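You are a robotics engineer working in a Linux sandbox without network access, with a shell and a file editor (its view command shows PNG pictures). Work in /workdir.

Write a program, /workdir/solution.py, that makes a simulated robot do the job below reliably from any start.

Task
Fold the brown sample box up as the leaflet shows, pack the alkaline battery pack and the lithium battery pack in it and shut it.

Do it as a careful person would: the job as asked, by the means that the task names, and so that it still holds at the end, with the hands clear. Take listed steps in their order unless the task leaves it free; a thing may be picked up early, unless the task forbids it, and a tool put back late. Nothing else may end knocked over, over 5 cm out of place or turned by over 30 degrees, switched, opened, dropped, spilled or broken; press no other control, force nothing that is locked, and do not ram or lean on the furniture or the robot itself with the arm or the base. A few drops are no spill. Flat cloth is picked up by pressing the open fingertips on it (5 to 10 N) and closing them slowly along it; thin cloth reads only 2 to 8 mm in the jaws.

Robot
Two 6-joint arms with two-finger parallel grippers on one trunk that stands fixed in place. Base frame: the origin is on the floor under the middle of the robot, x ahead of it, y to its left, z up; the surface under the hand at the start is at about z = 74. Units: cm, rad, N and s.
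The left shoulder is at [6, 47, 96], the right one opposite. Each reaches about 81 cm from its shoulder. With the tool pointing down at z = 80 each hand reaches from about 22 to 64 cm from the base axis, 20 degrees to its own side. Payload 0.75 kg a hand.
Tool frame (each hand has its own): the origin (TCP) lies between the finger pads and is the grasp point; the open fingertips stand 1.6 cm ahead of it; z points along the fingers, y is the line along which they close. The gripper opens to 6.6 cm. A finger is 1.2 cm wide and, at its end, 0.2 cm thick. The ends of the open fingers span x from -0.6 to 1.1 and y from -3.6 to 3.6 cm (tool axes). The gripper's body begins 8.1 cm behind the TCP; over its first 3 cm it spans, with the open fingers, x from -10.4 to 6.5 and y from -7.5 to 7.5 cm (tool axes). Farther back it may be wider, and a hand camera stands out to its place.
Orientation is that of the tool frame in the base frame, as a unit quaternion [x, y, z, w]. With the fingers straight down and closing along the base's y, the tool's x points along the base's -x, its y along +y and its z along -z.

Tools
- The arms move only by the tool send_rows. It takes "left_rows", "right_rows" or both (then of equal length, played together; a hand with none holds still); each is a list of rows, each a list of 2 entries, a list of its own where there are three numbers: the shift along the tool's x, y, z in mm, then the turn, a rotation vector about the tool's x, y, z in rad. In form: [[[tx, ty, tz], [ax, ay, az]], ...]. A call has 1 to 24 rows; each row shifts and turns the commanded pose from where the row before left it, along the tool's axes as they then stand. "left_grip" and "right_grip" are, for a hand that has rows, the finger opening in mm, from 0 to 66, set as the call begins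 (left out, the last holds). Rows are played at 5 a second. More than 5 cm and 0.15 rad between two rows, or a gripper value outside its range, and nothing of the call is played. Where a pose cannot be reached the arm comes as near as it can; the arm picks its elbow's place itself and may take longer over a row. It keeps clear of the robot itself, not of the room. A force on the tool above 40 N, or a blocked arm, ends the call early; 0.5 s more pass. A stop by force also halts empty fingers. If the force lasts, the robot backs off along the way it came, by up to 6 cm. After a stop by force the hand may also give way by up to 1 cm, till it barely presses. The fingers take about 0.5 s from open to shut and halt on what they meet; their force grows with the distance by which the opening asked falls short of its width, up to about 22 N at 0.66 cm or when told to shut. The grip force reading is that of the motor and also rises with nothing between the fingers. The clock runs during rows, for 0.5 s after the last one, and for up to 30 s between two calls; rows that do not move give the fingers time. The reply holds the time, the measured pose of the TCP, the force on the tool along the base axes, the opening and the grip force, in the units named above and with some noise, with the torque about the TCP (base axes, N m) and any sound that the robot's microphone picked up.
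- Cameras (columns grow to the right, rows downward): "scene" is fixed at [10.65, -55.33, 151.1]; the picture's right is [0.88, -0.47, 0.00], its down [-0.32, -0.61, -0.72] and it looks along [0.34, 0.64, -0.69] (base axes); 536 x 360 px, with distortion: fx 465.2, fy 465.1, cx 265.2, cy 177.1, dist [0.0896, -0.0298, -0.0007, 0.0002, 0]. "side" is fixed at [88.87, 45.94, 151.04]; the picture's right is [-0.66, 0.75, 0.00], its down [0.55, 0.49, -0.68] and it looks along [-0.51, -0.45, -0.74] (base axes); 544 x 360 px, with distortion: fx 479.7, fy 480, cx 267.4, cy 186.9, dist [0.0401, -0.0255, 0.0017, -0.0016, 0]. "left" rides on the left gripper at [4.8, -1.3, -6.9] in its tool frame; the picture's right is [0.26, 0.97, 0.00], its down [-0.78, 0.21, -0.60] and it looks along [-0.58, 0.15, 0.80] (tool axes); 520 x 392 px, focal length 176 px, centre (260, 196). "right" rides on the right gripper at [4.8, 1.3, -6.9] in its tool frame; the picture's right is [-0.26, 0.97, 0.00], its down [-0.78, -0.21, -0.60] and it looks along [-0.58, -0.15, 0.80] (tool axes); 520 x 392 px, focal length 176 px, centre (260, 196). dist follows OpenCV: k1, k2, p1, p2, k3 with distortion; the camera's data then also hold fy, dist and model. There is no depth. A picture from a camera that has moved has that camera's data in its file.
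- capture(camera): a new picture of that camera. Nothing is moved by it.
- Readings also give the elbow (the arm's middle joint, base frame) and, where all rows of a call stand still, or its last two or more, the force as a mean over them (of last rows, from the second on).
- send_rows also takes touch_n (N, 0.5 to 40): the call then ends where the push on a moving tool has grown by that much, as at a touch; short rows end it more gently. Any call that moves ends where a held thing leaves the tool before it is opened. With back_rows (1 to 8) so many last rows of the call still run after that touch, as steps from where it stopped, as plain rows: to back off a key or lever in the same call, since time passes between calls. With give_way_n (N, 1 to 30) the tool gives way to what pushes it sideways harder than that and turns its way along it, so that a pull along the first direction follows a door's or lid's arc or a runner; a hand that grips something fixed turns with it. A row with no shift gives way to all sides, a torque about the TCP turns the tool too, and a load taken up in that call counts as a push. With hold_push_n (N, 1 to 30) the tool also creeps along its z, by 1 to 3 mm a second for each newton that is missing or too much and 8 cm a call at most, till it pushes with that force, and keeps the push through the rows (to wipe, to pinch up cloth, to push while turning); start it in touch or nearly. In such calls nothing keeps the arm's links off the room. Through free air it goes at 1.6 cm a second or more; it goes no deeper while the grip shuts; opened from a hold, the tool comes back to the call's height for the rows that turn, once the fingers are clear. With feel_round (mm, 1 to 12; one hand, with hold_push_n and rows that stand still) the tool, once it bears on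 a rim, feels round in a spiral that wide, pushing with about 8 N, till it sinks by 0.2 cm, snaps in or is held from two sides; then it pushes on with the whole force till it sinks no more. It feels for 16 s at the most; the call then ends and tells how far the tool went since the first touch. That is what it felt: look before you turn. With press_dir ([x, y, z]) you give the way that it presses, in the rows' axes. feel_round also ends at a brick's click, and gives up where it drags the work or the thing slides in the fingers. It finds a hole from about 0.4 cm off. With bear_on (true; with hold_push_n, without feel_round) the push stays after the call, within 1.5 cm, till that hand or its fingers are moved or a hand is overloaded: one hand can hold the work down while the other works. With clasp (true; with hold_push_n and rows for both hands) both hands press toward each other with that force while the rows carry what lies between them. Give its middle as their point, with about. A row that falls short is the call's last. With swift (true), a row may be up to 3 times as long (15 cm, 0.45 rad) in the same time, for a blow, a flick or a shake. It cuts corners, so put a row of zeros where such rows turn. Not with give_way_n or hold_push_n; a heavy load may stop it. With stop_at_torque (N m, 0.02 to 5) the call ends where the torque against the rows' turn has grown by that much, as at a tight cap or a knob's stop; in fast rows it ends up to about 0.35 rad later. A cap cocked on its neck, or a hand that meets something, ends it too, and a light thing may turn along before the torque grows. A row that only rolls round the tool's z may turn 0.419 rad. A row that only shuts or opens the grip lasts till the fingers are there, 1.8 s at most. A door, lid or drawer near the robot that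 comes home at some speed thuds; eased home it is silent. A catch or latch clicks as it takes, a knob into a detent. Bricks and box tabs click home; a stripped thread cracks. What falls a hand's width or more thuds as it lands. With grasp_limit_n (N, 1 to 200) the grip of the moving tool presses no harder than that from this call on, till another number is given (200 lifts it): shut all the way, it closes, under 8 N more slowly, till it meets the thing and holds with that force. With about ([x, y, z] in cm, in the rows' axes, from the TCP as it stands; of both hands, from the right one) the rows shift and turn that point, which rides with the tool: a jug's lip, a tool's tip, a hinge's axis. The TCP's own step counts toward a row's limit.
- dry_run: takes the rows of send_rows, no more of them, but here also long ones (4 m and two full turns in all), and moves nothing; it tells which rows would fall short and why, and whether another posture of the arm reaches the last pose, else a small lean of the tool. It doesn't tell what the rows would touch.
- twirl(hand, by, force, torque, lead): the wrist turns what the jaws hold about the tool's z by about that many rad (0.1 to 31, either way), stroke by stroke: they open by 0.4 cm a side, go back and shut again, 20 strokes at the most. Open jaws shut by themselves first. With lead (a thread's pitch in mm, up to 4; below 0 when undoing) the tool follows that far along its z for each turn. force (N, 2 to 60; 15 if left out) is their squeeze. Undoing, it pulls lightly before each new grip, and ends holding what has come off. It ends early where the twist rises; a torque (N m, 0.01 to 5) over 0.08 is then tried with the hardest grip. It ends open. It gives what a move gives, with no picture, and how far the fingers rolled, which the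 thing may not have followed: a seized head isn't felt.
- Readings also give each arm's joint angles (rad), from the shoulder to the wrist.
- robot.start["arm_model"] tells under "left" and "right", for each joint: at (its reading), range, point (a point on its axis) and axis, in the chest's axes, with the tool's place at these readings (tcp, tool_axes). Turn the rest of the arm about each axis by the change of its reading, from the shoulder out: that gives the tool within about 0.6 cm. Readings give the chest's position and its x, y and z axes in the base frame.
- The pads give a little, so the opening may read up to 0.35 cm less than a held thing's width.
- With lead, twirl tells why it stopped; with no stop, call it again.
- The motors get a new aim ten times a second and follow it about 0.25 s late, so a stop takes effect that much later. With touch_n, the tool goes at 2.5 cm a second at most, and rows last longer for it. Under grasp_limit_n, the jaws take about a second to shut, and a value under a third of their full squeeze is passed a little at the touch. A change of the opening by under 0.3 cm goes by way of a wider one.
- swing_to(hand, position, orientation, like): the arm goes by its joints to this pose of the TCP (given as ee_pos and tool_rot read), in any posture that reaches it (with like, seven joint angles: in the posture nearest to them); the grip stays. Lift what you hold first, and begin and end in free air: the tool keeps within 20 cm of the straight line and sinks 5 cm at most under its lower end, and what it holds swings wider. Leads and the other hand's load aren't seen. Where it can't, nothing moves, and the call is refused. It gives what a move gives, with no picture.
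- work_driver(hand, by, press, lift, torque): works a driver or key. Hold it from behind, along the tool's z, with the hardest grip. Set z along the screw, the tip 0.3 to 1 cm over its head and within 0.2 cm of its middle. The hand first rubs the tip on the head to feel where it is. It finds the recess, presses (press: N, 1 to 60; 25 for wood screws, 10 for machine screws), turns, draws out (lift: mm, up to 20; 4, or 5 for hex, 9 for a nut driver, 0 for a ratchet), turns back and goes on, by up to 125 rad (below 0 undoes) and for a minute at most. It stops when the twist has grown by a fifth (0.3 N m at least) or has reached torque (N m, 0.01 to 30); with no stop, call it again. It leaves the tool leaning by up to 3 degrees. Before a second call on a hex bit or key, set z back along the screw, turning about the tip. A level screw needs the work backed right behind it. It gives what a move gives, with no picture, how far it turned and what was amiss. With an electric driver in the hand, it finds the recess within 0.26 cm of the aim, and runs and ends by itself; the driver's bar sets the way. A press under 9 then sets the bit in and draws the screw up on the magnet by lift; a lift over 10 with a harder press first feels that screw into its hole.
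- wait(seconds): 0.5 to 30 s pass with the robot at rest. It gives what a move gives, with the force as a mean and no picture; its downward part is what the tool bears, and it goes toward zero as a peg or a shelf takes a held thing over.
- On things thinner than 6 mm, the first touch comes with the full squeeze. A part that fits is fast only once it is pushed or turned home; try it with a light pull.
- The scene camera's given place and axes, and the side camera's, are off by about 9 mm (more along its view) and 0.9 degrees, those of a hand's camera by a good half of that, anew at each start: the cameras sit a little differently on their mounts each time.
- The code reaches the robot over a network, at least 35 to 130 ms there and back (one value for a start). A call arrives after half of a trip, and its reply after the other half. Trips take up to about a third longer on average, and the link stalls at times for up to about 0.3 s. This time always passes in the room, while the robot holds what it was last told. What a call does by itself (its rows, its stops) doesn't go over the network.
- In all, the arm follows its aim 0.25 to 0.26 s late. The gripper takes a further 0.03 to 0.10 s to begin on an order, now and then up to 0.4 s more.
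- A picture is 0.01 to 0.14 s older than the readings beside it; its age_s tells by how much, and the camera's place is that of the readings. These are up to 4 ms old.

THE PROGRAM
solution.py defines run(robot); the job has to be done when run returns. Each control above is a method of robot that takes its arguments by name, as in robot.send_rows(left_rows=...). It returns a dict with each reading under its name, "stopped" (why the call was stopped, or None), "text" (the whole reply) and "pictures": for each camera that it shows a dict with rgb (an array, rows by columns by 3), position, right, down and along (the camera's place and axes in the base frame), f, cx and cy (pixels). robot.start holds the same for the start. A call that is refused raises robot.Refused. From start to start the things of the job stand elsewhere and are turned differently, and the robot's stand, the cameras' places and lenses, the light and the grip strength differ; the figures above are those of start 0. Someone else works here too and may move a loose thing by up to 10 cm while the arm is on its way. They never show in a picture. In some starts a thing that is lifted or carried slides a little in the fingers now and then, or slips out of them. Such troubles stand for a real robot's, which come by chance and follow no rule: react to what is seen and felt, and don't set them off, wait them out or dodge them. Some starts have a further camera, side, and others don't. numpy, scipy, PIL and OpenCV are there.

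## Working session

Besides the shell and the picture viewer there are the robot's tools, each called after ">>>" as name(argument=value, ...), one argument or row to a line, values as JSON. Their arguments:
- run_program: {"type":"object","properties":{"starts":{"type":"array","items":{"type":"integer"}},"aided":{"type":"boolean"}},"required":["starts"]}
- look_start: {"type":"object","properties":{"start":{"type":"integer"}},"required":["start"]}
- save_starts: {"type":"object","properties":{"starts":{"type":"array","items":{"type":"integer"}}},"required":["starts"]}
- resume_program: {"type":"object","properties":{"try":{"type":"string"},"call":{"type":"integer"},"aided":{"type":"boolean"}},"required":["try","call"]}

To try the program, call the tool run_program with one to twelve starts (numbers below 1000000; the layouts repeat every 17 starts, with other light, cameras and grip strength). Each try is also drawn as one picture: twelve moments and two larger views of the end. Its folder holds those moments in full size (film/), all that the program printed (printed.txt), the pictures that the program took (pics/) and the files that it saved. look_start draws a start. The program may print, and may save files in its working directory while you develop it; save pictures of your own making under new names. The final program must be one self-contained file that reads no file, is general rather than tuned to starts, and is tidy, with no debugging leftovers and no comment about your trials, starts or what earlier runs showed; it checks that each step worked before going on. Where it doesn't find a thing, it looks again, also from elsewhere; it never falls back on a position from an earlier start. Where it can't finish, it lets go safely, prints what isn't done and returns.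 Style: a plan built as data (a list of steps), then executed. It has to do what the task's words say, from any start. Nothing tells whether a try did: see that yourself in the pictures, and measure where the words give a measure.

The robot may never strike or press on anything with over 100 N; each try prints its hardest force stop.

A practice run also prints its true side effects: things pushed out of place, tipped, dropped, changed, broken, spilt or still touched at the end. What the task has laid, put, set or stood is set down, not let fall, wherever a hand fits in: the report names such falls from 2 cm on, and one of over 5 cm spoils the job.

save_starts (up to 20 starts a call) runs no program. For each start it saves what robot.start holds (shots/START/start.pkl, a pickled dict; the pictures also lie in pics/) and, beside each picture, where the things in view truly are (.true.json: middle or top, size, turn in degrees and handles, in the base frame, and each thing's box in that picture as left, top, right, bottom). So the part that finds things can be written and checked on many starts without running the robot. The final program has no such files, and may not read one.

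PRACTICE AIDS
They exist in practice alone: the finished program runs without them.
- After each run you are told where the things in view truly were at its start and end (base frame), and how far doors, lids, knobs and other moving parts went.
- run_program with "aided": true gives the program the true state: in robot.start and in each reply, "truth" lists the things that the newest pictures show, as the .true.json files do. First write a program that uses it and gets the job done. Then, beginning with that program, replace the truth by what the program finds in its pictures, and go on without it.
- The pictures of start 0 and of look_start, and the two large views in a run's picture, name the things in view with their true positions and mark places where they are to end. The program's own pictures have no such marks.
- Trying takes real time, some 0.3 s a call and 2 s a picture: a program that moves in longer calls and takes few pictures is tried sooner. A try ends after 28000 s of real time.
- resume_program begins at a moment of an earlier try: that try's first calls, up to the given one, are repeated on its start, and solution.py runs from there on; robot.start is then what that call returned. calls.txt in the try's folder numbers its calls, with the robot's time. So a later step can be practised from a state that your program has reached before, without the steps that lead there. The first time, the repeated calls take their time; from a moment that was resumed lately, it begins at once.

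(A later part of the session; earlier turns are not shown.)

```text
truly, at the end (base frame, cm): brown sample box middle [38.3, -0.2, 74.1], turned -177.0 degrees; alkaline battery pack middle [35.1, -0.6, 75.2], turned -87.0 degrees; brown sample box inside top [38.3, -0.4, 74.3], turned -177.0 degrees; lithium battery pack middle [41.5, -0.9, 75.2], turned -86.0 degrees; brown sample box wall top middle [37.9, 7.2, 77.8], turned to 89.3 degrees (shut 90.0, open 0.0); brown sample box back wall middle [38.7, -7.9, 76.0], turned to 87.4 degrees (shut 90.0, open 0.0); brown sample box front wall middle [37.9, 7.5, 76.0], turned to 89.2 degrees (shut 90.0, open 0.0); brown sample box inner wall middle [37.9, 6.8, 76.0], turned to 89.6 degrees (shut 90.0, open 0.0); brown sample box lid flap middle [38.0, 6.3, 75.9], turned to 84.7 degrees (shut 90.0, open 0.0); brown sample box right front ear middle [32.0, 6.8, 76.0], turned to 89.4 degrees (shut 90.0, open 0.0); brown sample box lid middle [38.3, -0.9, 77.6], turned to 94.8 degrees (shut 90.0, open 0.0); brown sample box left side middle [46.5, 0.2, 76.0], turned to 89.4 degrees (shut 90.0, open 0.0); brown sample box left lid wing middle [46.0, -0.3, 76.2], turned to 88.6 degrees (shut 90.0, open 0.0); brown sample box right side middle [30.1, -0.6, 76.0], turned to 89.4 degrees (shut 90.0, open 0.0); brown sample box right lid wing middle [30.6, -1.1, 76.2], turned to 87.9 degrees (shut 90.0, open 0.0); box leaflet middle [69.9, -24.5, 87.3], turned -88.0 degrees
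truly, parts that move: brown sample box right side turns from 90 (shut) to 0 (open) degrees: 0 at the start, 0 to 158.2 on the way, 89.4 at the end; brown sample box front wall turns from 90 (shut) to 0 (open) degrees: -0 at the start, -0.2 to 91 on the way, 89.2 at the end; brown sample box back wall turns from 90 (shut) to 0 (open) degrees: -0 at the start, -0.1 to 90.8 on the way, 87.4 at the end; brown sample box right front ear turns from 90 (shut) to 0 (open) degrees: 0 at the start, -71.2 to 157.2 on the way, 89.4 at the end; brown sample box wall top turns from 90 (shut) to 0 (open) degrees: 0 at the start, -0.2 to 98.6 on the way, 89.3 at the end; brown sample box right back ear turns from 90 (shut) to 0 (open) degrees: 0 at the start, -71.2 to 157.3 on the way, 89.2 at the end; brown sample box left side turns from 90 (shut) to 0 (open) degrees: 0 at the start, -0.4 to 152.1 on the way, 89.4 at the end; brown sample box inner wall turns from 90 (shut) to 0 (open) degrees: 0 at the start, 0 to 111.1 on the way, 89.6 at the end
move the packs out of the way: the fingers have missed the red pack
The box is folded, packed and shut.

start 136: the program ran to its end; ended at 1607 s after 745 calls; force stops 2, the hardest at 40 N; side effects: none; picture: runs/076_start136/film.png
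truly, at the start (base frame, cm): brown sample box middle [48.7, -0.5, 74.1], turned -163.0 degrees; alkaline battery pack middle [38.2, 23.4, 74.9], turned -89.0 degrees; brown sample box inside top [48.7, -0.7, 74.3], turned -163.0 degrees; lithium battery pack middle [55.3, 24.1, 74.9], turned -143.0 degrees; brown sample box right side middle [39.1, -3.4, 74.1], turned to 0.0 degrees (shut 90.0, open 0.0); brown sample box right back ear middle [41.9, -12.5, 74.1], turned to 0.0 degrees (shut 90.0, open 0.0); brown sample box right front ear middle [36.3, 5.8, 74.1], turned to 0.0 degrees (shut 90.0, open 0.0); brown sample box inner wall middle [44.7, 12.7, 74.1], turned to 0.0 degrees (shut 90.0, open 0.0); brown sample box wall top middle [45.3, 10.7, 74.1], turned to 0.0 degrees (shut 90.0, open 0.0); brown sample box back wall middle [51.4, -9.7, 74.1], turned to -0.0 degrees (shut 90.0, open 0.0); brown sample box front wall middle [45.9, 8.6, 74.1], turned to -0.0 degrees (shut 90.0, open 0.0); brown sample box right lid wing middle [45.4, -21.2, 74.1], turned to 0.0 degrees (shut 90.0, open 0.0); brown sample box left front ear middle [55.5, 11.5, 74.1], turned to 0.0 degrees (shut 90.0, open 0.0); brown sample box lid middle [54.1, -18.3, 74.1], turned to -0.0 degrees (shut 90.0, open 0.0); brown sample box left side middle [58.3, 2.4, 74.1], turned to 0.0 degrees (shut 90.0, open 0.0); brown sample box left back ear middle [61.0, -6.7, 74.1], turned to 0.0 degrees (shut 90.0, open 0.0)
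truly, at the end (base frame, cm): brown sample box middle [37.1, 2.1, 74.1], turned 177.0 degrees; alkaline battery pack middle [33.2, 2.0, 75.2], turned -93.0 degrees; brown sample box inside top [37.1, 1.9, 74.3], turned 177.0 degrees; lithium battery pack middle [40.2, 1.4, 75.2], turned -92.0 degrees; brown sample box lid flap middle [36.4, -11.1, 91.7], turned to 58.8 degrees (shut 90.0, open 0.0); brown sample box lid middle [36.5, -10.1, 83.8], turned to 25.9 degrees (shut 90.0, open 0.0); brown sample box left lid wing middle [44.3, -9.2, 84.4], turned to 87.3 degrees (shut 90.0, open 0.0); brown sample box right lid wing middle [28.8, -8.4, 84.4], turned to 86.8 degrees (shut 90.0, open 0.0); brown sample box wall top middle [37.5, 9.4, 77.9], turned to 87.9 degrees (shut 90.0, open 0.0); brown sample box front wall middle [37.5, 9.7, 76.0], turned to 89.1 degrees (shut 90.0, open 0.0); brown sample box inner wall middle [37.5, 9.0, 76.0], turned to 91.0 degrees (shut 90.0, open 0.0); brown sample box back wall middle [36.7, -6.8, 75.5], turned to 48.0 degrees (shut 90.0, open 0.0); brown sample box left back ear middle [42.8, -5.7, 76.0], turned to 87.8 degrees (shut 90.0, open 0.0); brown sample box right back ear middle [30.7, -5.0, 76.0], turned to 88.2 degrees (shut 90.0, open 0.0); brown sample box right side middle [29.0, 2.5, 76.0], turned to 88.9 degrees (shut 90.0, open 0.0); brown sample box left side middle [45.3, 1.6, 76.0], turned to 88.8 degrees (shut 90.0, open 0.0)
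truly, parts that move: brown sample box right side turns from 90 (shut) to 0 (open) degrees: 0 at the start, 0 to 154.5 on the way, 88.9 at the end; brown sample box right back ear turns from 90 (shut) to 0 (open) degrees: 0 at the start, -58.7 to 151.5 on the way, 88.2 at the end; brown sample box right front ear turns from 90 (shut) to 0 (open) degrees: 0 at the start, -58.7 to 154.7 on the way, 89.5 at the end; brown sample box inner wall turns from 90 (shut) to 0 (open) degrees: 0 at the start, 0 to 121.1 on the way, 91 at the end; brown sample box wall top turns from 90 (shut) to 0 (open) degrees: 0 at the start, 0 to 102.1 on the way, 87.9 at the end; brown sample box back wall turns from 90 (shut) to 0 (open) degrees: -0 at the start, -1 to 90.7 on the way, 48 at the end; brown sample box front wall turns from 90 (shut) to 0 (open) degrees: -0 at the start, -0.1 to 91.8 on the way, 89.1 at the end; brown sample box right lid wing turns from 90 (shut) to 0 (open) degrees: 0 at the start, -1.6 to 147.5 on the way, 86.8 at the end
roll the inner wall over the ears till its tabs click: a move was stopped: stopped in row 3 (right hand): the force on the tool passed its limit at 40 N (the readings are from after the stop); the commanded pose is now the measured one
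fold the flap: a move was stopped: stopped in row 4 (left hand): the force on the tool passed its limit at 40 N (the readings are from after the stop); the commanded pose is now the measured one
Stopped: 4 attempts were in vain. Not done: shut the lid and tuck its flap in; press the lid home.
```

```bash
cd /workdir; cat dev/h_steps.py | sed -n '/def raise_back/,$p'
```

```text
    def raise_back(self):
        """Get a finger under the lid's end and fold the back wall up with it."""
        hand, stance, lever = self.stern, Stance(self.near, 0, 40 * EY, 5.5, EY), Lever("back", 18.2)
        self.hoped = {"back": 28, "lid": 8, "flap": 0}
        self.stand_aside(hand, 30)
        self.pin(self.bow, 2.0)
        self.come(hand, stance, self.lid_edge() + 2.5 * EY + 3 * EZ)
        self.look(hand)
        _, y, z = self.lid_edge()
        low = max(z - 2.2, 0.3)
        self.follow(hand, self.aim(stance, (0, y + 1.5, low), 1.5), self.aim(stance, (0, y - 1.6, low), 1.0))
        self.braced(hand, *[self.aim(stance, lever.edge(a), 2.0, 1.5 * lever.ray(a + 90))
                            for a in np.linspace(np.degrees(np.arcsin(low / lever.length)) + 5, 100, 10)])
        self.rig.wait(6)
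        self.braced(hand, *[self.aim(stance, lever.edge(a)) for a in (80, 60, 40, 22)],
                    self.aim(stance, lever.edge(22) + 4.5 * EY), self.aim(stance, lever.edge(22) + 5 * EY + 9 * EZ))
        self.check(hand, 30, 20)

    def twist_wing(self, s):
        """Grip a wing by its end and roll the hand about its crease, slanting so that the inner finger clears the lid.

        The lid is raised meanwhile where the wrist would else have to pass through its straight posture."""
        hand, wing, top = self.stern, self.named("wing", s), self.varied(160, 164, 168, 168)

        def lid(rise):
            return panel_poses({"back": self.angle("back") + rise, "lid": self.angle("lid")})["lid"]

        def grip(angle, off=0.0, pace=1.0, raised=True):
            steep = raised * (s == FAR) * (62 - self.lid_slope())
            place = lid(np.interp(angle, (start + 10, max(start + 50, 110)), (0, steep)))
            along, ray = place[:3, 1], cosd(angle) * wing[1] * EX + sind(angle) * place[:3, 2]
            slant = np.interp(angle, (60, 140), (14, 42))
            ahead = -cosd(slant) * along - sind(slant) * ray
            tip = apply(place, (wing[1] * WING_X, 23.0, CARD / 2)) + 2.1 * ray + 0.6 * ahead + off * along
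            return self.aim_at(pointing(tip, ahead, s * ray), pace, by_joints=off > 8)

        self.hoped = {wing: 88, "back": self.angle("back") + 3, "flap": self.angle("flap") - 3}
        self.pin(self.bow, 2.0, self.room[s] - 2.2 * (s == FAR))
        start = self.angle(wing)
        self.follow(hand, *self.rise(hand, 12), grip(start, 10, 3.0))
        self.follow(hand, grip(start, 7.5, 3.0), width=2.6, free=True)
        self.look(hand)
        start = self.angle(wing)
        self.follow(hand, grip(start, 4, 3.0), grip(start))
        self.follow(hand, *[grip(start)] * 4, width=0)
        self.braced(hand, *[grip(a) for a in np.linspace(start, top - 20, 8)[1:]])
        self.braced(hand, grip(top - 10))
        self.braced(hand, grip(top))
        self.rig.wait(5)
        self.braced(hand, *[grip(a) for a in np.linspace(top, 100, 5)[1:]], grip(90, raised=False))
        tool, way = self.rig.tool(hand), (self.world.box() @ lid(0))[:3, 1]
        self.follow(hand, *[Aim(tool)] * 3, Aim(pose(4 * way) @ tool, 1.5), Aim(pose(7 * way) @ tool), width=1.8)
        self.check(hand, 30, 20)

    def crimp_flap(self):
        """Grip the flap and bend it over at the fingertips. The spring that is left in it will hold the lid shut."""
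        hand, lever = self.stern, Lever("back", FLAP_Y - END_Y)
        start = self.lid_slope()
        slope = max(start + self.angle("flap"), 45)

        def grip(angle, slope, along=0.5, force=0.0):
            return self.aim(Stance(self.near, 0, (90 - slope) * EY), self.flap_crease(angle) + along * lever.ray(slope), 1.5,
                            -force * lever.ray(angle + 90))

        self.hoped = {"flap": 60, "back": 20, "lid": 4}
        self.pin(self.bow, 2.0)
        self.come(hand, Stance(self.near, 0, (90 - slope) * EY, 4.5),
                  self.flap_crease(start) + 4.5 * lever.ray(slope - 8), 14)
        self.look(hand)
        self.follow(hand, grip(start, slope))
        self.follow(hand, *[grip(start, slope)] * 4, width=0)
        self.braced(hand, grip(start, slope + 20, force=1.5), grip(18, 125 + 5 * self.attempt, force=1.5))
        self.rig.wait(5)
        self.braced(hand, grip(25, 86))
        self.follow(hand, *[grip(25, 86)] * 3, grip(25, 86, 5.0), width=4)
        self.check(hand, 30, 20)

    def flap_crease(self, slope):
        """Where the flap's crease is when the back wall has turned so far that the lid slopes by this angle."""
        lid = self.angle("lid")
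        return apply(panel_poses({"back": slope - lid, "lid": lid})["lid"], hinge_point("flap"))

    def lid_down(self):
        return self.lid_slope() > 167

    def lid_home(self):
        return self.lid_slope() > 177 - self.attempt

    def shut(self):
        self.expect_lid_shut(20)
        if self.lower_lid():
            self.expect_lid_shut(36)
            if self.tuck_flap():
                self.press_home()
        self.check_lid()

    def shut_tight(self):
        """Press a lid that has crept up down again."""
        self.come(self.stern, BACKING, (0, END_Y + 3, 3), 10)
        self.come(self.bow, self.on_top(5.2), on_lid(90, 90, 13) + 4 * EZ)
        self.look(self.bow)
        self.press_home()
        self.check_lid()

    def expect_lid_shut(self, lid_set):
        """A lid that does not stay shut springs back as far as its crease has taken a set."""
        self.lid_set = max(self.lid_set, lid_set)
        self.hoped, self.feared = dict(zip(LID, SHUT)), [dict(zip(LID, (52, self.lid_set, 62)))]

    def check_lid(self):
        self.let_go()
        self.stand_aside(self.stern, 16, 20)
        self.check(self.bow, -14, 16, spread=4)

    def hold_by_roll(self):
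        """Hold the box by the top of its front wall, and draw it to its place."""
        self.hold(self.bow, 0, -7.2, width=4.0, back=38, surface=WALL + CARD)
        self.slide(self.bow, BENCH)

    def lower_lid(self):
        """Get the fingertips under the lid's end and push it over. Tells whether its wings went between the sides."""
        hand, stance = self.stern, Stance(EY, -60, width=4.0)
        self.stand_aside(hand, 30, 20)
        self.hold_by_roll()
        back, lid = self.angle("back"), self.angle("lid")

        def tip(back, lid):
            slope = back + lid
            return (on_lid(back, lid, LID_LENGTH) - 3.2 * rolled(180 - max(slope, 48))
                    - np.interp(slope, (70, 110), (1.3, 0)) * EZ)

        def push(back, lid, pace, force):
            return self.aim(stance, tip(back, lid), pace, force * rolled(90 - back - lid))

        self.come(hand, stance, tip(back, lid) + 6 * EY + 2 * EZ, 12)
        self.follow(hand, self.aim(stance, tip(back, lid) + 4 * EY - 0.7 * EZ),
                    self.aim(stance, tip(back, lid) - 0.7 * EZ, 1.5))
        self.braced(hand, *[push(a, lid, 2.0, 1.5) for a in np.linspace(back, 90, 7)[1:]],
                    *[push(90, a, 2.0, 2) for a in np.linspace(lid, 38, 4)[1:]])
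        for angle in (46, 53, 60):
            self.braced(hand, push(90, angle, 0.7, 3))
            if np.linalg.norm(self.where(hand, stance) - tip(90, angle)) > 1.3:
                return False
        self.rig.wait(4)
        self.world.expect("back", 90, 2)
        self.world.expect("lid", 61, 4)
        return True

    def behind(self, gap, force=0.0, pace=0.6):
        return self.aim(BACKING, (0, END_Y + CARD + gap, 2.8), pace, -force * EY)

    def on_top(self, width):
        """One fingertip on the lid, the other clear of the front wall."""
        return Stance(self.near, 0, -5 * EY, width, EY)

    def tuck_flap(self):
        """Cradle the lid's front edge, push the flap in against the other hand and lead it down behind the front wall.

        Tells whether it went down; a flap that lands on the wall is lifted and pushed in farther."""
        hand, stance = self.bow, Stance(self.near, 0, -17 * EY, 3.4, -EY)

        def spot(lid, flap):
            return on_lid(90, lid, LID_LENGTH, flap, 1.5)

        def cradle(lid, flap, force, pace=0.5, shift=NONE):
            return self.aim(stance, spot(lid, flap) + shift, pace, force * EY - 2 * EZ * (force > 0))

        self.follow(hand, self.aim(*self.holding.pop(hand), 1.0), self.aim(Stance(EY, 40, width=4.0), (0, -13.5, 6), 1.5))
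        self.follow(hand, self.aim(stance, (0, -13.5, 12), by_joints=True), width=3.4, free=True)
        self.look(hand)
        flap = self.angle("flap")
        self.follow(hand, cradle(61, flap, 0, 2.0, 1.5 * EZ - 0.6 * EY), cradle(66, flap, 0))
        self.follow(self.stern, *self.rise(self.stern, 11), self.aim(BACKING, (0, 11, 8)),
                    self.behind(1.6, pace=3.0), self.behind(0))
        for force in (2, 4, 6):
            self.rig.move({hand: [cradle(67, 85, force - 0.5), cradle(70, 104, force)],
                           self.stern: [self.behind(0, 1 + force)]})
            self.follow(hand, cradle(80, 102, force))
            self.follow(hand, self.aim(self.on_top(3.4), on_lid(90, 82, 11.4), 0.4, -2 * EZ))
            if self.where(hand, self.on_top(3.4))[2] < on_lid(90, 82, 11.4)[2] + 0.7:
                self.follow(hand, self.aim(self.on_top(3.4), on_lid(90, 82, 12.9), 0.5, -2 * EZ))
                self.follow(hand, self.aim(self.on_top(5.2), on_lid(90, 84, 13), 0.5, -2 * EZ), width=5.2)
                return True
            self.follow(hand, cradle(66, 80, 0))
        return False

    def press_home(self):
        """Hold the lid down and the back wall upright till their creases have given."""
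        self.expect_lid_shut(52)
        self.rig.move({self.bow: [self.aim(self.on_top(5.2), on_lid(90, 90, 13), 0.5, -8 * EZ)],
                       self.stern: [self.behind(0, 4)]})
        self.rig.wait(30)
        self.follow(self.bow, *self.rise(self.bow, 10))
        self.follow(self.stern, self.behind(0, 1, 0.1), self.behind(1, pace=0.15), self.behind(3, pace=1.0))

    def let_go(self):
        """Open the fingers a little and back both hands off, first along their fingers and then up."""
        for hand in sorted(HANDS, key=lambda hand: hand in self.holding):
            tool = self.rig.tool(hand)
            if hand not in self.holding and tool[2, 3] < TABLE_Z + 18:
                self.follow(hand, *[Aim(tool)] * 3, Aim(tool @ pose(-5 * EZ), 1.5),
                            width=min(self.rig.widths[hand] + 1.2, 6.6))
            if aims := self.rise(hand, 12):
                self.follow(hand, *aims)
```

```bash
cd /workdir; cat dev/j_plan.py; cat dev/i_packs.py | sed -n '/def shut/,$p'
```

```text
# ---------------------------------------------------------------- the job

class Job(Packing):

    def survey(self):
        """Learn how the hand cameras sit, and find the box and the packs; from other places too if need be."""
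        rig, world, calibrated = self.rig, self.world, set()
        views = [rig.view(camera, rig.robot.start) for camera in (*world.fixed, *HANDS)]
        for hand in HANDS:
            rig.swing(hand, rig.tool(hand))
        for x, y in ((40, 22), (34, 14), (46, 30), (None, None)):
            calibrated |= {view.camera for view in views[-2:]
                           if view.camera not in calibrated and calibrate_mount(world, view)}
            if (len(calibrated) == 2 or x is None) and find_box(world, views, np.radians(np.arange(0, 360, 4.0))):
                break
            if x is None:
                raise Failed("the box is not to be seen")
            self.lookout("left", x, y)
            self.lookout("right", x, -y)
            views = self.all_views()
        self.share_out()
        self.measure_room()
        for colour in SLOT:
            place = find_pack(world, views, colour)
            if place is None:
                self.search_pack(colour)
            else:
                world.packs[colour] = place

    def make_way(self):
        """Take the right hand out of the left one's way."""
        self.lookout("right", 38, -28)

    def release(self):
        """Set down what the left hand carries, and take both hands off the box."""
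        if self.rig.carrying and self.has_pack():
            self.lower(0)
            self.let_off()
        self.rig.carrying = False
        self.let_go()

    def recover(self):
        """After a move that went wrong: let go, and see where everything is now."""
        self.release()
        for hand in HANDS:
            self.rig.swing(hand, self.rig.tool(hand))
        yaws = self.world.part("box")[5] + np.radians(np.arange(-60, 61, 4.0))
        for x, y in ((40, 16), (34, 24), (46, 12)):
            self.lookout("left", x, y)
            self.lookout("right", x, -y)
            views = self.all_views()
            if self.take_in(views[::-1], self.outcomes(MANY_SHARES), 4.0) or find_box(self.world, views, yaws):
                break
        else:
            raise Failed("the box is not to be seen")
        self.hoped, self.feared = {}, []
        for colour in () if self.lid_down() else SLOT:
            place = find_pack(self.world, views, colour)
            if place is not None and np.linalg.norm(gap(place, self.world.packs[colour])[:2]) > 2:
                self.world.packs[colour] = place
                self.world.stowed.pop(colour, None)


class Step:
    """One line of the plan: what to do, as (method, *arguments), and the check that tells that it is done.

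    After an attempt that did not do it, the plan is taken up again so many steps back."""

    def __init__(self, words, action, check, attempts=4, back=0):
        self.words, self.action, self.check, self.attempts, self.back = words, action, check, attempts, back


def make_plan():
    def side(s):
        return "near" if s == NEAR else "far"

    plan = [Step("move the packs out of the way", (Job.park,), (Job.both_parked,), 7),
            Step("draw the blank within reach", (Job.bring,), (Job.lies_at_bench,), 5)]
    plan += [Step(f"lift the {side(s)} side off the table", (Job.loosen, s), (Job.stands, 12, ("side", s)), 6)
             for s in (NEAR, FAR)]
    plan += [Step(f"fold the {side(s)} side up", (Job.stand_up, s), (Job.stands, 79, ("side", s)), back=back)
             for s, back in ((FAR, 1), (NEAR, 0))]
    plan += [Step(f"turn the {side(s)} {'front' if e == FRONT else 'back'} ear in", (Job.turn_ear, s, e),
                  (Job.stands, 75, ("ear", s, e))) for s, e in ((NEAR, FRONT), (NEAR, BACK), (FAR, BACK), (FAR, FRONT))]
    plan += [Step(f"set the {side(s)} side upright", (Job.square_side, s), (Job.stands, 82, ("side", s)))
             for s in (NEAR, FAR)]
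    plan += [Step("lift the front wall off the table", (Job.lever_up, FRONT), (Job.stands, 12, "front")),
             Step("fold the front wall up", (Job.raise_front,), (Job.front_raised,), back=1),
             Step("crease the front wall's top", (Job.crimp_top,), (Job.stands, 45, "top", "inner")),
             Step("fold the front wall up again", (Job.set_front,), (Job.stands, 40, "front"), back=2),
             Step("roll the inner wall over the ears till its tabs click", (Job.lock_front,), (Job.front_locked,), back=6),
             Step("lift the lid off the table", (Job.lever_up, BACK), (Job.lid_lifted,)),
             Step("fold the back wall up with the lid", (Job.raise_back,), (Job.stands, 30, "back", "lid"), back=1),
             Step("press the front wall's roll down square", (Job.press_roll,), (Job.roll_seated,), back=3)]
    plan += [Step(f"fold the {side(s)} wing in", (Job.twist_wing, s), (Job.stands, 82, ("wing", s))) for s in (NEAR, FAR)]
    plan += [Step("fold the flap", (Job.crimp_flap,), (Job.stands, 48, "flap")),
             Step("pack the alkaline battery pack", (Job.pack_in, ALKALINE), (Job.packed, ALKALINE), 6),
             Step("pack the lithium battery pack", (Job.pack_in, LITHIUM), (Job.packed, LITHIUM), 6),
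             Step("shut the lid and tuck its flap in", (Job.shut,), (Job.lid_down,), back=5),
             Step("press the lid home", (Job.shut_tight,), (Job.lid_home,), 4, back=1)]
    return plan


def insist(action):
    """Do something that may safely be done again, and once more if a move in it is stopped."""
    try:
        action()
    except Failed:
        action()


def execute(job, plan, todo):
    """Work through the plan; todo always lists the steps that are still to be done."""
    attempts, index = [0] * len(plan), 0
    while index < len(plan):
        step, todo[:] = plan[index], [step.words for step in plan[index:]]
        job.attempt = attempts[index]
        if step.check[0](job, *step.check[1:]):
            index += 1
            continue
        if attempts[index] == step.attempts:
            raise Failed(f"{step.attempts} attempts were in vain")
        attempts[index] += 1
        try:
            step.action[0](job, *step.action[1:])
        except Failed as trouble:
            print(f"{step.words}: {trouble}")
            insist(job.recover)
        if not step.check[0](job, *step.check[1:]):
            index -= step.back
    todo.clear()


def run(robot):
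    job, plan = Job(Rig(robot)), make_plan()
    todo = [step.words for step in plan]
    try:
        job.survey()
        insist(job.make_way)
        execute(job, plan, todo)
        print("The box is folded, packed and shut.")
    except Failed as trouble:
        print(f"Stopped: {trouble}. Not done: {'; '.join(todo)}.")
        try:
            insist(job.release)
        except Failed as trouble:
            print(f"The hands could not be taken clear: {trouble}.")
```

View /workdir/runs/076_start113/film.png

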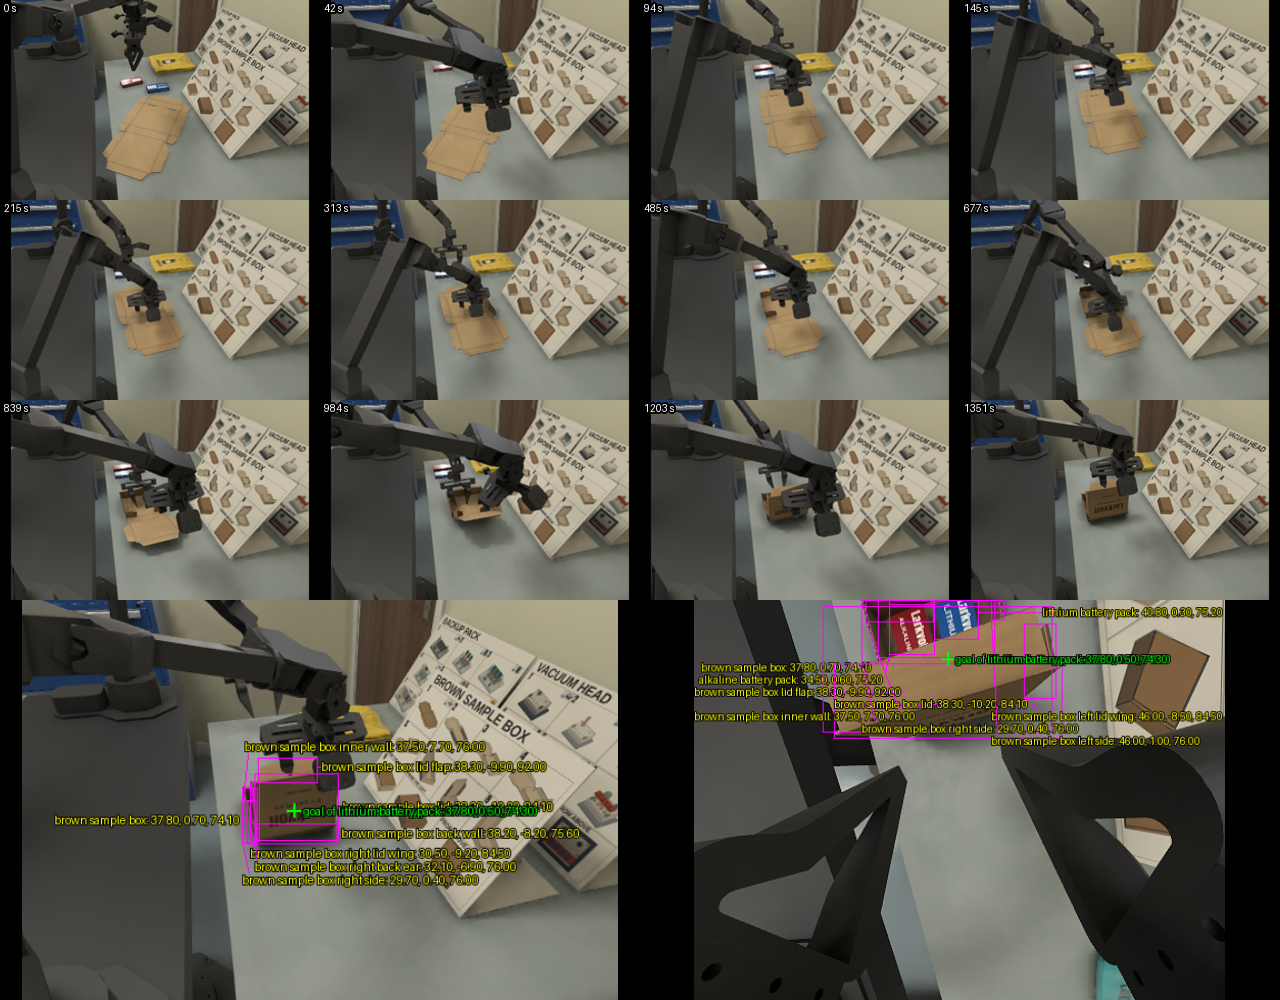

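```bash
cd /workdir; ls runs/076_start113 runs/076_start113/pics | head -30; ls runs/076_start113/pics | wc -l; awk '$1>=470' runs/076_start113/calls.txt | cut -c1-200 | head -170
```

```text
runs/076_start113:
calls.txt
film
film.png
pics
printed.txt
solution.py

runs/076_start113/pics:
000_left.json
000_left.png
000_right.json
000_right.png
000_scene.json
000_scene.png
000_side.json
000_side.png
007_left.json
007_left.png
009_left.json
009_left.png
014_left.json
014_left.png
016_left.json
016_left.png
027_left.json
027_left.png
031_left.json
031_left.png
033_left.json
326
470 1062.2 s send_rows
471 1062.4 s capture
472 1067.7 s send_rows
473 1068.8 s send_rows
474 1068.9 s capture
475 1069.1 s capture
476 1084.6 s send_rows
477 1085.8 s send_rows
478 1087.3 s send_rows
479 1087.4 s capture
480 1088.8 s send_rows
481 1088.9 s capture
482 1090.4 s send_rows
483 1091.9 s send_rows
484 1092.9 s send_rows
485 1093.1 s capture
486 1097.0 s send_rows
487 1097.1 s capture
488 1097.4 s capture
489 1100.3 s send_rows
490 1100.4 s capture
491 1100.8 s capture
492 1102.3 s send_rows
493 1102.4 s capture
494 1103.7 s send_rows
495 1104.5 s send_rows
496 1105.4 s send_rows
497 1106.2 s send_rows
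498 1107.2 s send_rows
499 1108.0 s send_rows
500 1108.9 s send_rows
501 1109.8 s send_rows
502 1112.1 s send_rows
503 1113.5 s send_rows
504 1113.6 s capture
505 1114.0 s capture
506 1119.7 s send_rows
507 1120.9 s send_rows
508 1121.0 s capture
509 1122.7 s send_rows
510 1122.8 s capture
511 1124.4 s send_rows
512 1125.9 s send_rows
513 1126.9 s send_rows
514 1127.1 s capture
515 1131.2 s send_rows
516 1131.3 s capture
517 1131.6 s capture
518 1134.4 s send_rows
519 1134.5 s capture
520 1134.8 s capture
521 1136.2 s send_rows
522 1136.3 s capture
523 1137.5 s send_rows
524 1138.6 s send_rows
525 1139.6 s send_rows
526 1140.7 s send_rows
527 1141.6 s send_rows
528 1142.5 s send_rows
529 1143.3 s send_rows
530 1144.4 s send_rows
531 1145.2 s send_rows
532 1147.5 s send_rows
533 1148.3 s send_rows
534 1148.4 s capture
535 1148.9 s capture
536 1152.4 s send_rows
537 1153.4 s send_rows
538 1153.6 s capture
539 1156.4 s send_rows
540 1162.0 s send_rows
541 1164.5 s send_rows
542 1166.1 s send_rows
543 1167.6 s send_rows
544 1172.1 s send_rows
545 1173.2 s send_rows
546 1174.2 s send_rows
547 1176.3 s send_rows
548 1179.0 s send_rows
549 1184.5 s send_rows
550 1188.4 s send_rows
551 1189.2 s send_rows
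552 1189.3 s capture
553 1189.5 s capture
554 1189.8 s capture
555 1197.4 s send_rows
556 1198.2 s send_rows
557 1199.3 s send_rows
558 1200.3 s send_rows
559 1200.4 s capture
560 1203.3 s send_rows
561 1208.9 s send_rows
562 1211.1 s send_rows
563 1212.0 s send_rows
564 1213.5 s send_rows
565 1216.3 s send_rows
566 1217.4 s send_rows
567 1218.5 s send_rows
568 1219.5 s send_rows
569 1221.6 s send_rows
570 1222.8 s send_rows
571 1225.5 s send_rows
572 1231.0 s send_rows
573 1234.8 s send_rows
574 1235.7 s send_rows
575 1235.8 s capture
576 1236.0 s capture
577 1236.2 s capture
578 1250.0 s send_rows
579 1250.9 s send_rows
580 1251.9 s send_rows
581 1252.9 s send_rows
582 1253.1 s capture
583 1255.8 s send_rows
584 1261.3 s send_rows
585 1263.4 s send_rows
586 1264.8 s send_rows
587 1266.4 s send_rows
588 1269.1 s send_rows
589 1270.2 s send_rows
590 1271.2 s send_rows
591 1272.3 s send_rows
592 1274.4 s send_rows
593 1275.6 s send_rows
594 1278.4 s send_rows
595 1284.0 s send_rows
596 1288.1 s send_rows
597 1288.9 s send_rows
598 1289.0 s capture
599 1289.2 s capture
600 1289.4 s capture
601 1302.4 s send_rows
602 1303.2 s send_rows
603 1304.3 s send_rows
604 1305.3 s send_rows
605 1305.5 s capture
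606 1308.2 s send_rows
607 1313.7 s send_rows
608 1315.8 s send_rows
609 1317.2 s send_rows
610 1318.8 s send_rows
611 1321.6 s send_rows
612 1322.7 s send_rows
613 1324.7 s send_rows
614 1327.4 s send_rows
615 1332.9 s send_rows
616 1336.6 s send_rows
617 1337.5 s send_rows
618 1337.6 s capture
619 1337.8 s capture
620 1338.0 s capture
621 1350.8 s send_rows
```

```bash
cd /workdir; cat dev/xlib.py; cat dev/build.sh; cat dev/l3.sh; cat dev/g_hands.py
```

```text
def mkstance(d):
    a = Stance(EX); a.__dict__.update(d); return a
_view = Rig.view
def _numbered(s, camera, reply=None):
    v = _view(s, camera, reply); v.call = len(s.robot.log) - 1; return v
Rig.view = _numbered
_Job = Job
class Job(_Job):
    """logging job; with truth and SHADOW, large errors of sight are logged and put right"""
    def restore(s, st):
        rig, r = s.rig, s.rig.robot
        rig.world.x, rig.world.cov, rig.world.packs = st['x'], st['cov'], st['packs']; r.base = st['call']; r.truth = dict(st['truth'], **r.truth)
        for h in HANDS: rig.arms[h].__dict__.update(st[h])
        s.share_out(); s.room = st['room']; s.holding = {h: (mkstance(a), p) for h, (a, p) in st['holding'].items()}
    def mark(s, index):
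        r = s.rig.robot; st = dict(r.start); st['pictures'] = {c: {k: v for k, v in p.items() if k != 'rgb'} for c, p in st['pictures'].items()}
        d = {'start': st, 'x': s.world.x.copy(), 'cov': s.world.cov.copy(), 'packs': dict(s.world.packs), 'call': r.base + len(r.log) - 1, 'truth': dict(r.truth), 'holding': {h: (dict(a.__dict__), p) for h, (a, p) in s.holding.items()}, 'room': s.room, 'done': index, 'stowed': dict(s.world.stowed)}
        for h in HANDS: d[h] = {k: np.copy(v) for k, v in s.rig.arms[h].__dict__.items() if isinstance(v, np.ndarray)}
        r.notes['mark', str(d['call'])] = d
    def take_in(s, views, outcomes=({},), doubt=1.0, spread=9.0):
        r, w = s.rig.robot, s.world; prior = (w.x.copy(), w.cov.copy(), dict(w.packs))
        ok = _Job.take_in(s, views, outcomes, doubt, spread)
        r.notes['see', len(r.log) - 1] = dict(prior=prior, views=[(v.call, v.camera) for v in views], outcomes=outcomes, doubt=doubt, spread=spread, x=w.x.copy(), ok=ok, truth=r.hinges(), box=r.truth.get(''), step=s.words)
        A, T = w.angles(), r.hinges(); b = w.part('box')
        if T:
            t = true_box(r.truth); bad = {h: A[h] - T[h] for h in T if abs(A[h] - T[h]) > 4}
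            say('   %s%s %.1f %.1f %.1f' % ('check' if len(outcomes) > 1 else 'look', '' if ok else ' UNSEEN', b[0] - t[0], b[1] - t[1], (np.degrees(b[5] - t[2]) + 180) % 360 - 180), 'err[%s]' % brief(bad), r.state())
            if SHADOW:
                for h, e in bad.items():
                    if abs(e) > 12 and r.when.get(h, -9) >= views[-1].call - 1: say('   BAD', short(h)); w.expect(h, T[h], 3)
        else: say('   %s%s %.1f %.1f %.1f #%d t%.0f |' % ('check' if len(outcomes) > 1 else 'look', '' if ok else ' UNSEEN', b[0], b[1], np.degrees(b[5]), r.base + len(r.log) - 1, r.clock), brief(A))
        return ok
    def tell_pack(s, what, colour):
        r = s.rig.robot; p = s.world.packs[colour]; t = r.truth.get({'red': 'alkaline', 'blue': 'lithium'}[colour] + ' battery pack'); yaw = np.degrees(np.arctan2(p[1, 0], p[0, 0]))
        r.notes['pack', len(r.log) - 1] = dict(x=s.world.x.copy(), colour=colour, place=p, what=what)
        say('   %s %s %.1f %.1f %.1f %.0f tilt %.0f w %.2f' % (what, colour, *p[:3, 3], yaw, np.degrees(np.arccos(min(p[2, 2], 1))), s.rig.widths['left']), t and (t['centre'], t['yaw'], t['tilt']), '#%d' % (r.base + len(r.log) - 1))
    def see_pack(s, colour):
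        ok = _Job.see_pack(s, colour); s.tell_pack('see' if ok else 'UNSEEN', colour); return ok
    def carry(s, colour, *p):
        _Job.carry(s, colour, *p); s.tell_pack('carry', colour)
    def follow(s, hand, *aims, **kw):
        _Job.follow(s, hand, *aims, **kw)
        if not kw.get('free') and not aims[-1].by_joints and any(a.press.any() for a in aims): s.tell(hand, aims)
    def braced(s, hand, *aims):
        _Job.braced(s, hand, *aims); s.tell(hand, aims)
    def tell(s, hand, aims):
        B = s.world.box(); tip = lambda t: apply(inverse(B) @ t, [PAD_X, 0, TIP_Z]); a = aims[-1]
        say(' ', hand[0], '%.1f %.1f %.1f e %.1f %.1f %.1f F %.0f %.0f %.0f' % (*tip(a.tool), *(tip(s.rig.tool(hand)) - tip(a.tool)), *(B[:3, :3].T @ s.rig.reply[hand + '_ft_force'])), s.rig.robot.state())
    words = 'survey'
def run(robot):
    robot = Rec(robot); first = 0
    try:
        if RESUME:
            st = pickle.loads(base64.b64decode(RESUME)); robot.start = dict(st['start'], **{k: v for k, v in robot.start.items() if k != 'pictures'})
            job = Job(Rig(robot)); job.restore(st); first = FIRST if FIRST is not None else st['done']; job.world.stowed = st.get('stowed', {})
        else:
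            job = Job(Rig(robot)); job.survey(); say('room', job.room, job.world.part('box'), robot.state()); job.make_way()
        plan = make_plan()
        for i, step in enumerate(plan):
            def action(job, f=step.action, i=i, step=step):
                job.mark(i); job.words = step.words; say('STEP', i, step.words, 'attempt', job.attempt, robot.state()); f[0](job, *f[1:]); robot.save()
            def check(job, f=step.check, i=i):
                global_first[0] = global_first[0] if i < global_first[0] else 0
                return i < global_first[0] or i >= STOP or f[0](job, *f[1:])
            step.action, step.check = (action,), (check,)
        global_first = [first]; todo = []
        try: execute(job, plan, todo); print('DONE', robot.state())
        except Failed as e: print('STOPPED', e, todo[:1]); job.release()
        job.mark(STOP); job.all_views()
    except Exception: say(traceback.format_exc()); builtins.print(traceback.format_exc()[-120:])
    finally: robot.save()
#!/bin/bash
# usage: [R="run mark"] build.sh files...
cd /workdir/dev; cat [a-z]_*.py rec.py "$@" > ../solution.py
if [ -n "$R" ]; then python3 mkmark.py $R >> ../solution.py; fi
echo "STOP = ${STOP:-99}; FIRST = ${FIRST:-None}; $X" >> ../solution.py
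python3 -m py_compile ../solution.py; date
sed -E 's/#[0-9]+ t[0-9]+ //; s/ s\+:[0-9]+ e\+\+.*//; s/; the commanded.*//' $(ls -d /workdir/runs/* | tail -1)/log.txt | cut -c1-100; date


# ---------------------------------------------------------------- working at the box

PAD_X, PAD_HALF = 0.15, 0.75
HOLD, CREASE_TORQUE = 18.0, 27.0
NONE = np.zeros(3)
FEW_SHARES, MANY_SHARES = (1, 0.5, 0), (1, 0.75, 0.5, 0.25, 0, -0.25, -0.5)


def tilt(lean):
    return turn(np.radians(np.cross(EZ, lean)))


class Stance:
    """How a hand stands: the side that its camera is on, the degrees by which it leans back from the camera
    and over to a side, its opening, and the side of the finger whose tip is meant."""

    def __init__(self, camera, back=0.0, over=NONE, width=0.0, finger=NONE):
        x = unit(camera)
        self.rot = tilt(over) @ tilt(-back * x) @ np.column_stack([x, np.cross(x, EZ), -EZ])
        self.width = width
        self.tip = np.array([PAD_X, np.sign(self.rot[:, 1] @ finger) * width / 2, TIP_Z])

    def tool_at(self, point):
        return pose(point + PAD_HALF * abs(self.rot[2, 0]) * EZ - self.rot @ self.tip, self.rot)

    def point_of(self, tool):
        return apply(tool, self.tip) - PAD_HALF * abs(tool[2, 0]) * EZ


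def pointing(tip, ahead, camera):
    """The tool pose with the fingertips' middle at tip, the fingers pointing ahead and the camera to that side."""
    z = unit(ahead)
    y = unit(np.cross(z, camera))
    rot = np.column_stack([np.cross(y, z), y, z])
    return pose(tip - rot @ [PAD_X, 0, TIP_Z], rot)


class Lever:
    """A flat stretch of card that turns about one hinge, cut across at a place along that hinge.

    With a length below zero it is the stretch on the floor's side of the hinge."""

    def __init__(self, hinge, length, station=0.0):
        axis = PANELS[hinge][2]
        self.hinge, self.length, self.out = hinge, abs(length), np.sign(length) * np.cross(EZ, axis)
        self.pivot = hinge_point(hinge) + station * np.abs(axis)

    def ray(self, angle):
        return cosd(angle) * self.out + sind(angle) * EZ

    def edge(self, angle):
        return self.pivot + self.length * self.ray(angle)


class Hands:
    """The two hands' moves and looks in the box frame. The bow hand works at the front wall, the stern hand at the lid."""

    def __init__(self, rig):
        self.rig, self.world = rig, rig.world
        self.holding, self.hoped, self.feared, self.attempt = {}, {}, [], 0

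    def share_out(self):
        """Give each hand the end of the box that lies on its side."""
        self.bow, self.stern = HANDS if np.cos(self.world.part("box")[5]) < 0 else HANDS[::-1]
        self.near = EX if self.bow == "left" else -EX
        self.inward = {self.bow: EY, self.stern: -EY}

    def other(self, hand):
        return HANDS[hand == "left"]

    def all_views(self):
        return [self.rig.view(camera) for camera in (*self.world.fixed, *HANDS)]

    def take_in(self, views, outcomes=({},), doubt=1.0, spread=9.0):
        """Keep the outcome, given as {hinge: angle}, that fits the views best. Tells whether they show the box."""
        def suppose(outcome):
            self.world.box_may_have_moved(0.4 * doubt, 0.02 * doubt)
            self.world.hinges_may_have_turned(doubt)
            for hinge, angle in outcome.items():
                self.world.expect(hinge, angle, spread)

        _, share, state = max((weigh(self.world, views, lambda outcome=outcome: suppose(outcome)) for outcome in outcomes),
                              key=lambda result: result[0])
        if share > 0.55:
            self.world.x, self.world.cov = state
            self.world.packs.update({colour: self.world.box() @ place for colour, place in self.world.stowed.items()})
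        return share > 0.55

    def look(self, hand):
        """Bring the box's place up to date from a hand's camera, or else from all cameras."""
        if not self.take_in([self.rig.view(hand)]) and not self.take_in(self.all_views()[::-1], doubt=2.5):
            raise Failed("the box is not where it was")

    def outcomes(self, shares):
        """How the hinges would stand if they had turned by these shares of what was hoped for, or as was feared."""
        now = self.world.angles()
        return [{hinge: now[hinge] + share * (angle - now[hinge]) for hinge, angle in self.hoped.items()}
                for share in shares] + self.feared

    def check(self, hand, y, height=10.0, spread=9.0):
        """Stand aside and see whether the hinges have turned as hoped, part of the way or not at all."""
        close = self.rig.view(hand)
        self.stand_aside(hand, y, height)
        views = [self.rig.view(hand), self.rig.view(self.other(hand)), close]
        if not self.take_in(views, self.outcomes(MANY_SHARES if self.attempt else FEW_SHARES), 2.0, spread):
            raise Failed("the box is not where it was")
        self.hoped, self.feared = {}, []

    def aim_at(self, tool, pace=3.0, press=NONE, by_joints=False):
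        box = self.world.box()
        return Aim(box @ tool, pace, box[:3, :3] @ press, by_joints)

    def aim(self, stance, point, pace=3.0, press=NONE, by_joints=False):
        return self.aim_at(stance.tool_at(np.array(point, float)), pace, press, by_joints)

    def touch(self, hand, point, pace=3.0, press=NONE, by_joints=False):
        """An aim for the shut fingertips at a point in the base frame, leaning as far as the reach needs."""
        inward = (self.world.chains[hand].points[0] - point) * [1, 1, 0]
        lean = np.clip(2.8 * (np.linalg.norm(inward) - 53), 0, 42)
        return Aim(Stance(inward, -lean).tool_at(point), pace, press, by_joints)

    def where(self, hand, stance):
        return stance.point_of(inverse(self.world.box()) @ self.rig.tool(hand))

    def follow(self, hand, *aims, width=None, free=False):
        self.rig.move({hand: aims}, None if width is None else {hand: width}, free=free)

    def rise(self, hand, height):
        """Aims that take the push off a hand where it is and lift its fingertips to a height."""
        tool = self.rig.tool(hand)
        now = apply(tool, [PAD_X, 0, TIP_Z])[2] - TABLE_Z
        self.holding.pop(hand, None)
        if now > height - 0.5:
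            return []
        clear = pose(max(4.5 - now, 0) * EZ) @ tool
        return [Aim(tool, 1.0), Aim(clear, 2.0), Aim(clear @ pose((height - max(now, 4.5)) / tool[2, 2] * EZ))]

    def come(self, hand, stance, point, height=9.0):
        """Bring a hand over the walls to a point in free air."""
        point = np.array(point, float)
        above = point + stance.rot[:, 2] * max(height - point[2], 0) / stance.rot[2, 2]
        self.follow(hand, *self.rise(hand, height), self.aim(stance, above, 4.0, by_joints=True), free=False)
        self.follow(hand, self.aim(stance, point), width=stance.width, free=True)

    def stand_aside(self, hand, y, height=10.0):
        stance = Stance(self.inward[hand], 25, width=self.rig.widths[hand])
        if abs(y) - np.sign(y) * self.where(hand, stance)[1] > 1.0 or hand in self.holding:
            self.come(hand, stance, (0, y, height), height)

    def hold(self, hand, x, y, width=6.0, back=25.0, surface=CARD):
        """Pin the card to the table with the open fingertips."""
        if hand in self.holding and tuple(self.holding[hand][1][:2]) == (x, y):
            return
        stance, point = Stance(self.inward[hand], back, width=width), np.array([x, y, surface])
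        self.come(hand, stance, (x, y, max(5, surface + 2.5)))
        self.look(hand)
        self.follow(hand, self.aim(stance, point + 0.8 * EZ, 2.0), self.aim(stance, point, 0.5),
                    self.aim(stance, point, 0.5, -HOLD * EZ))
        self.holding[hand] = stance, point

    def bench(self, distance):
        """The pose in which the box is worked: across the robot and that far ahead of it."""
        return pose((distance, 2 * self.near[0], TABLE_Z), turn(np.pi * EZ * (self.bow == "left")))

    def way_to_bench(self, distance):
        """The shift and turn that the box needs, as far as they matter. It must not lie too near the robot."""
        miss = gap(self.world.box(), self.bench(distance)) * [1, 1, 0, 0, 0, 1]
        return miss * (np.abs(miss) > [0.5 if miss[0] > 0 else 1.0, 2.5, 0, 0, 0, 0.06])

    def slide(self, hand, distance):
        """Draw the box along the table with the hand that holds it, till it lies square and that far ahead."""
        box, tool, miss = self.world.box(), self.rig.tool(hand), self.way_to_bench(distance)
        if miss.any():
            goal = pose(miss[:3]) @ about(box[:3, 3], miss[3:]) @ tool
            drag = 4 * miss[:3] / max(np.linalg.norm(miss[:3]), 1)
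            self.follow(hand, Aim(tool, 1.0, -10 * EZ), Aim(goal, 1.0, drag - 10 * EZ), Aim(goal, 1.0, -HOLD * EZ))
            self.world.x[self.world.index["box"]] += miss
            self.world.box_may_have_moved(0.7, 0.04)

    def braced(self, hand, *aims):
        """Follow aims while the other hand holds against half of their hardest push."""
        brace = self.aim(*self.holding[self.other(hand)])
        brace.press = -0.5 * max((aim.press * [1, 1, 0] for aim in aims), key=np.linalg.norm) - HOLD * EZ
        self.rig.move({hand: aims, self.other(hand): [brace]})

    def approach(self, hand, stance, lever, start, overhang=0.0):
        self.come(hand, stance, lever.edge(start) + (1 + overhang) * lever.out + 4.5 * EZ)
        self.look(hand)

    def stroke(self, hand, stance, lever, start, top, pushes, dwell, overhang=0.0):
        """Set a finger's pad against a panel's edge, carry the edge up its arc, hold it there and let it back.

        pushes tells, as (angle, N), how hard the pad bears on the edge; at first only friction lifts it.
        The finger comes down outside of card that overhangs the edge."""
        def push(angle):
            return np.interp(angle, *zip(*pushes))

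        reach = np.interp(start, (0, 90), (0.8, 1.3))
        depth = min(lever.edge(start)[2], 1.2)
        touch = lever.edge(start) - depth * EZ
        low = -5 * EZ if depth < 0.6 else NONE
        self.follow(hand, self.aim(stance, touch + (reach + overhang) * lever.out + EZ, 2.0),
                    self.aim(stance, touch + reach * lever.out, 0.5, low))
        self.braced(hand, *[self.aim(stance, touch, 0.4, share * low - push(start) * lever.out) for share in (1, 0.3, 0.3)])

        def station(angle, bearing):
            across = np.interp(angle - start, (0, 15),
                               (0, CREASE_TORQUE * np.interp(angle, (40, 90, 130, 145), (1, 0.6, 0.6, 1.7))))
            press = across / lever.length * lever.ray(angle + 90) - push(angle) * lever.ray(angle)
            tip = lever.edge(angle) - min(depth, lever.length / 4) * lever.ray(max(angle, 80))
            pace = lever.length * np.interp(angle - start, (2, 10, 60), (0.012, 0.04, 0.12 if depth < 0.6 else 0.16))
            return self.aim(stance, tip, pace if bearing else 2 * pace, press * bearing)

        count = int((top - start) / 8) + 2
        self.braced(hand, *[station(a, 1) for a in np.linspace(start + 2, top, count)])
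        self.rig.wait(dwell)
        rest = 0.35 * (top - 10)
        self.braced(hand, *[station(a, 0) for a in np.linspace(top - 5, rest, count // 3 + 2)],
                    self.aim(stance, lever.edge(rest) + 1.5 * lever.out),
                    self.aim(stance, lever.edge(rest) + 1.5 * lever.out + 4 * EZ))
```

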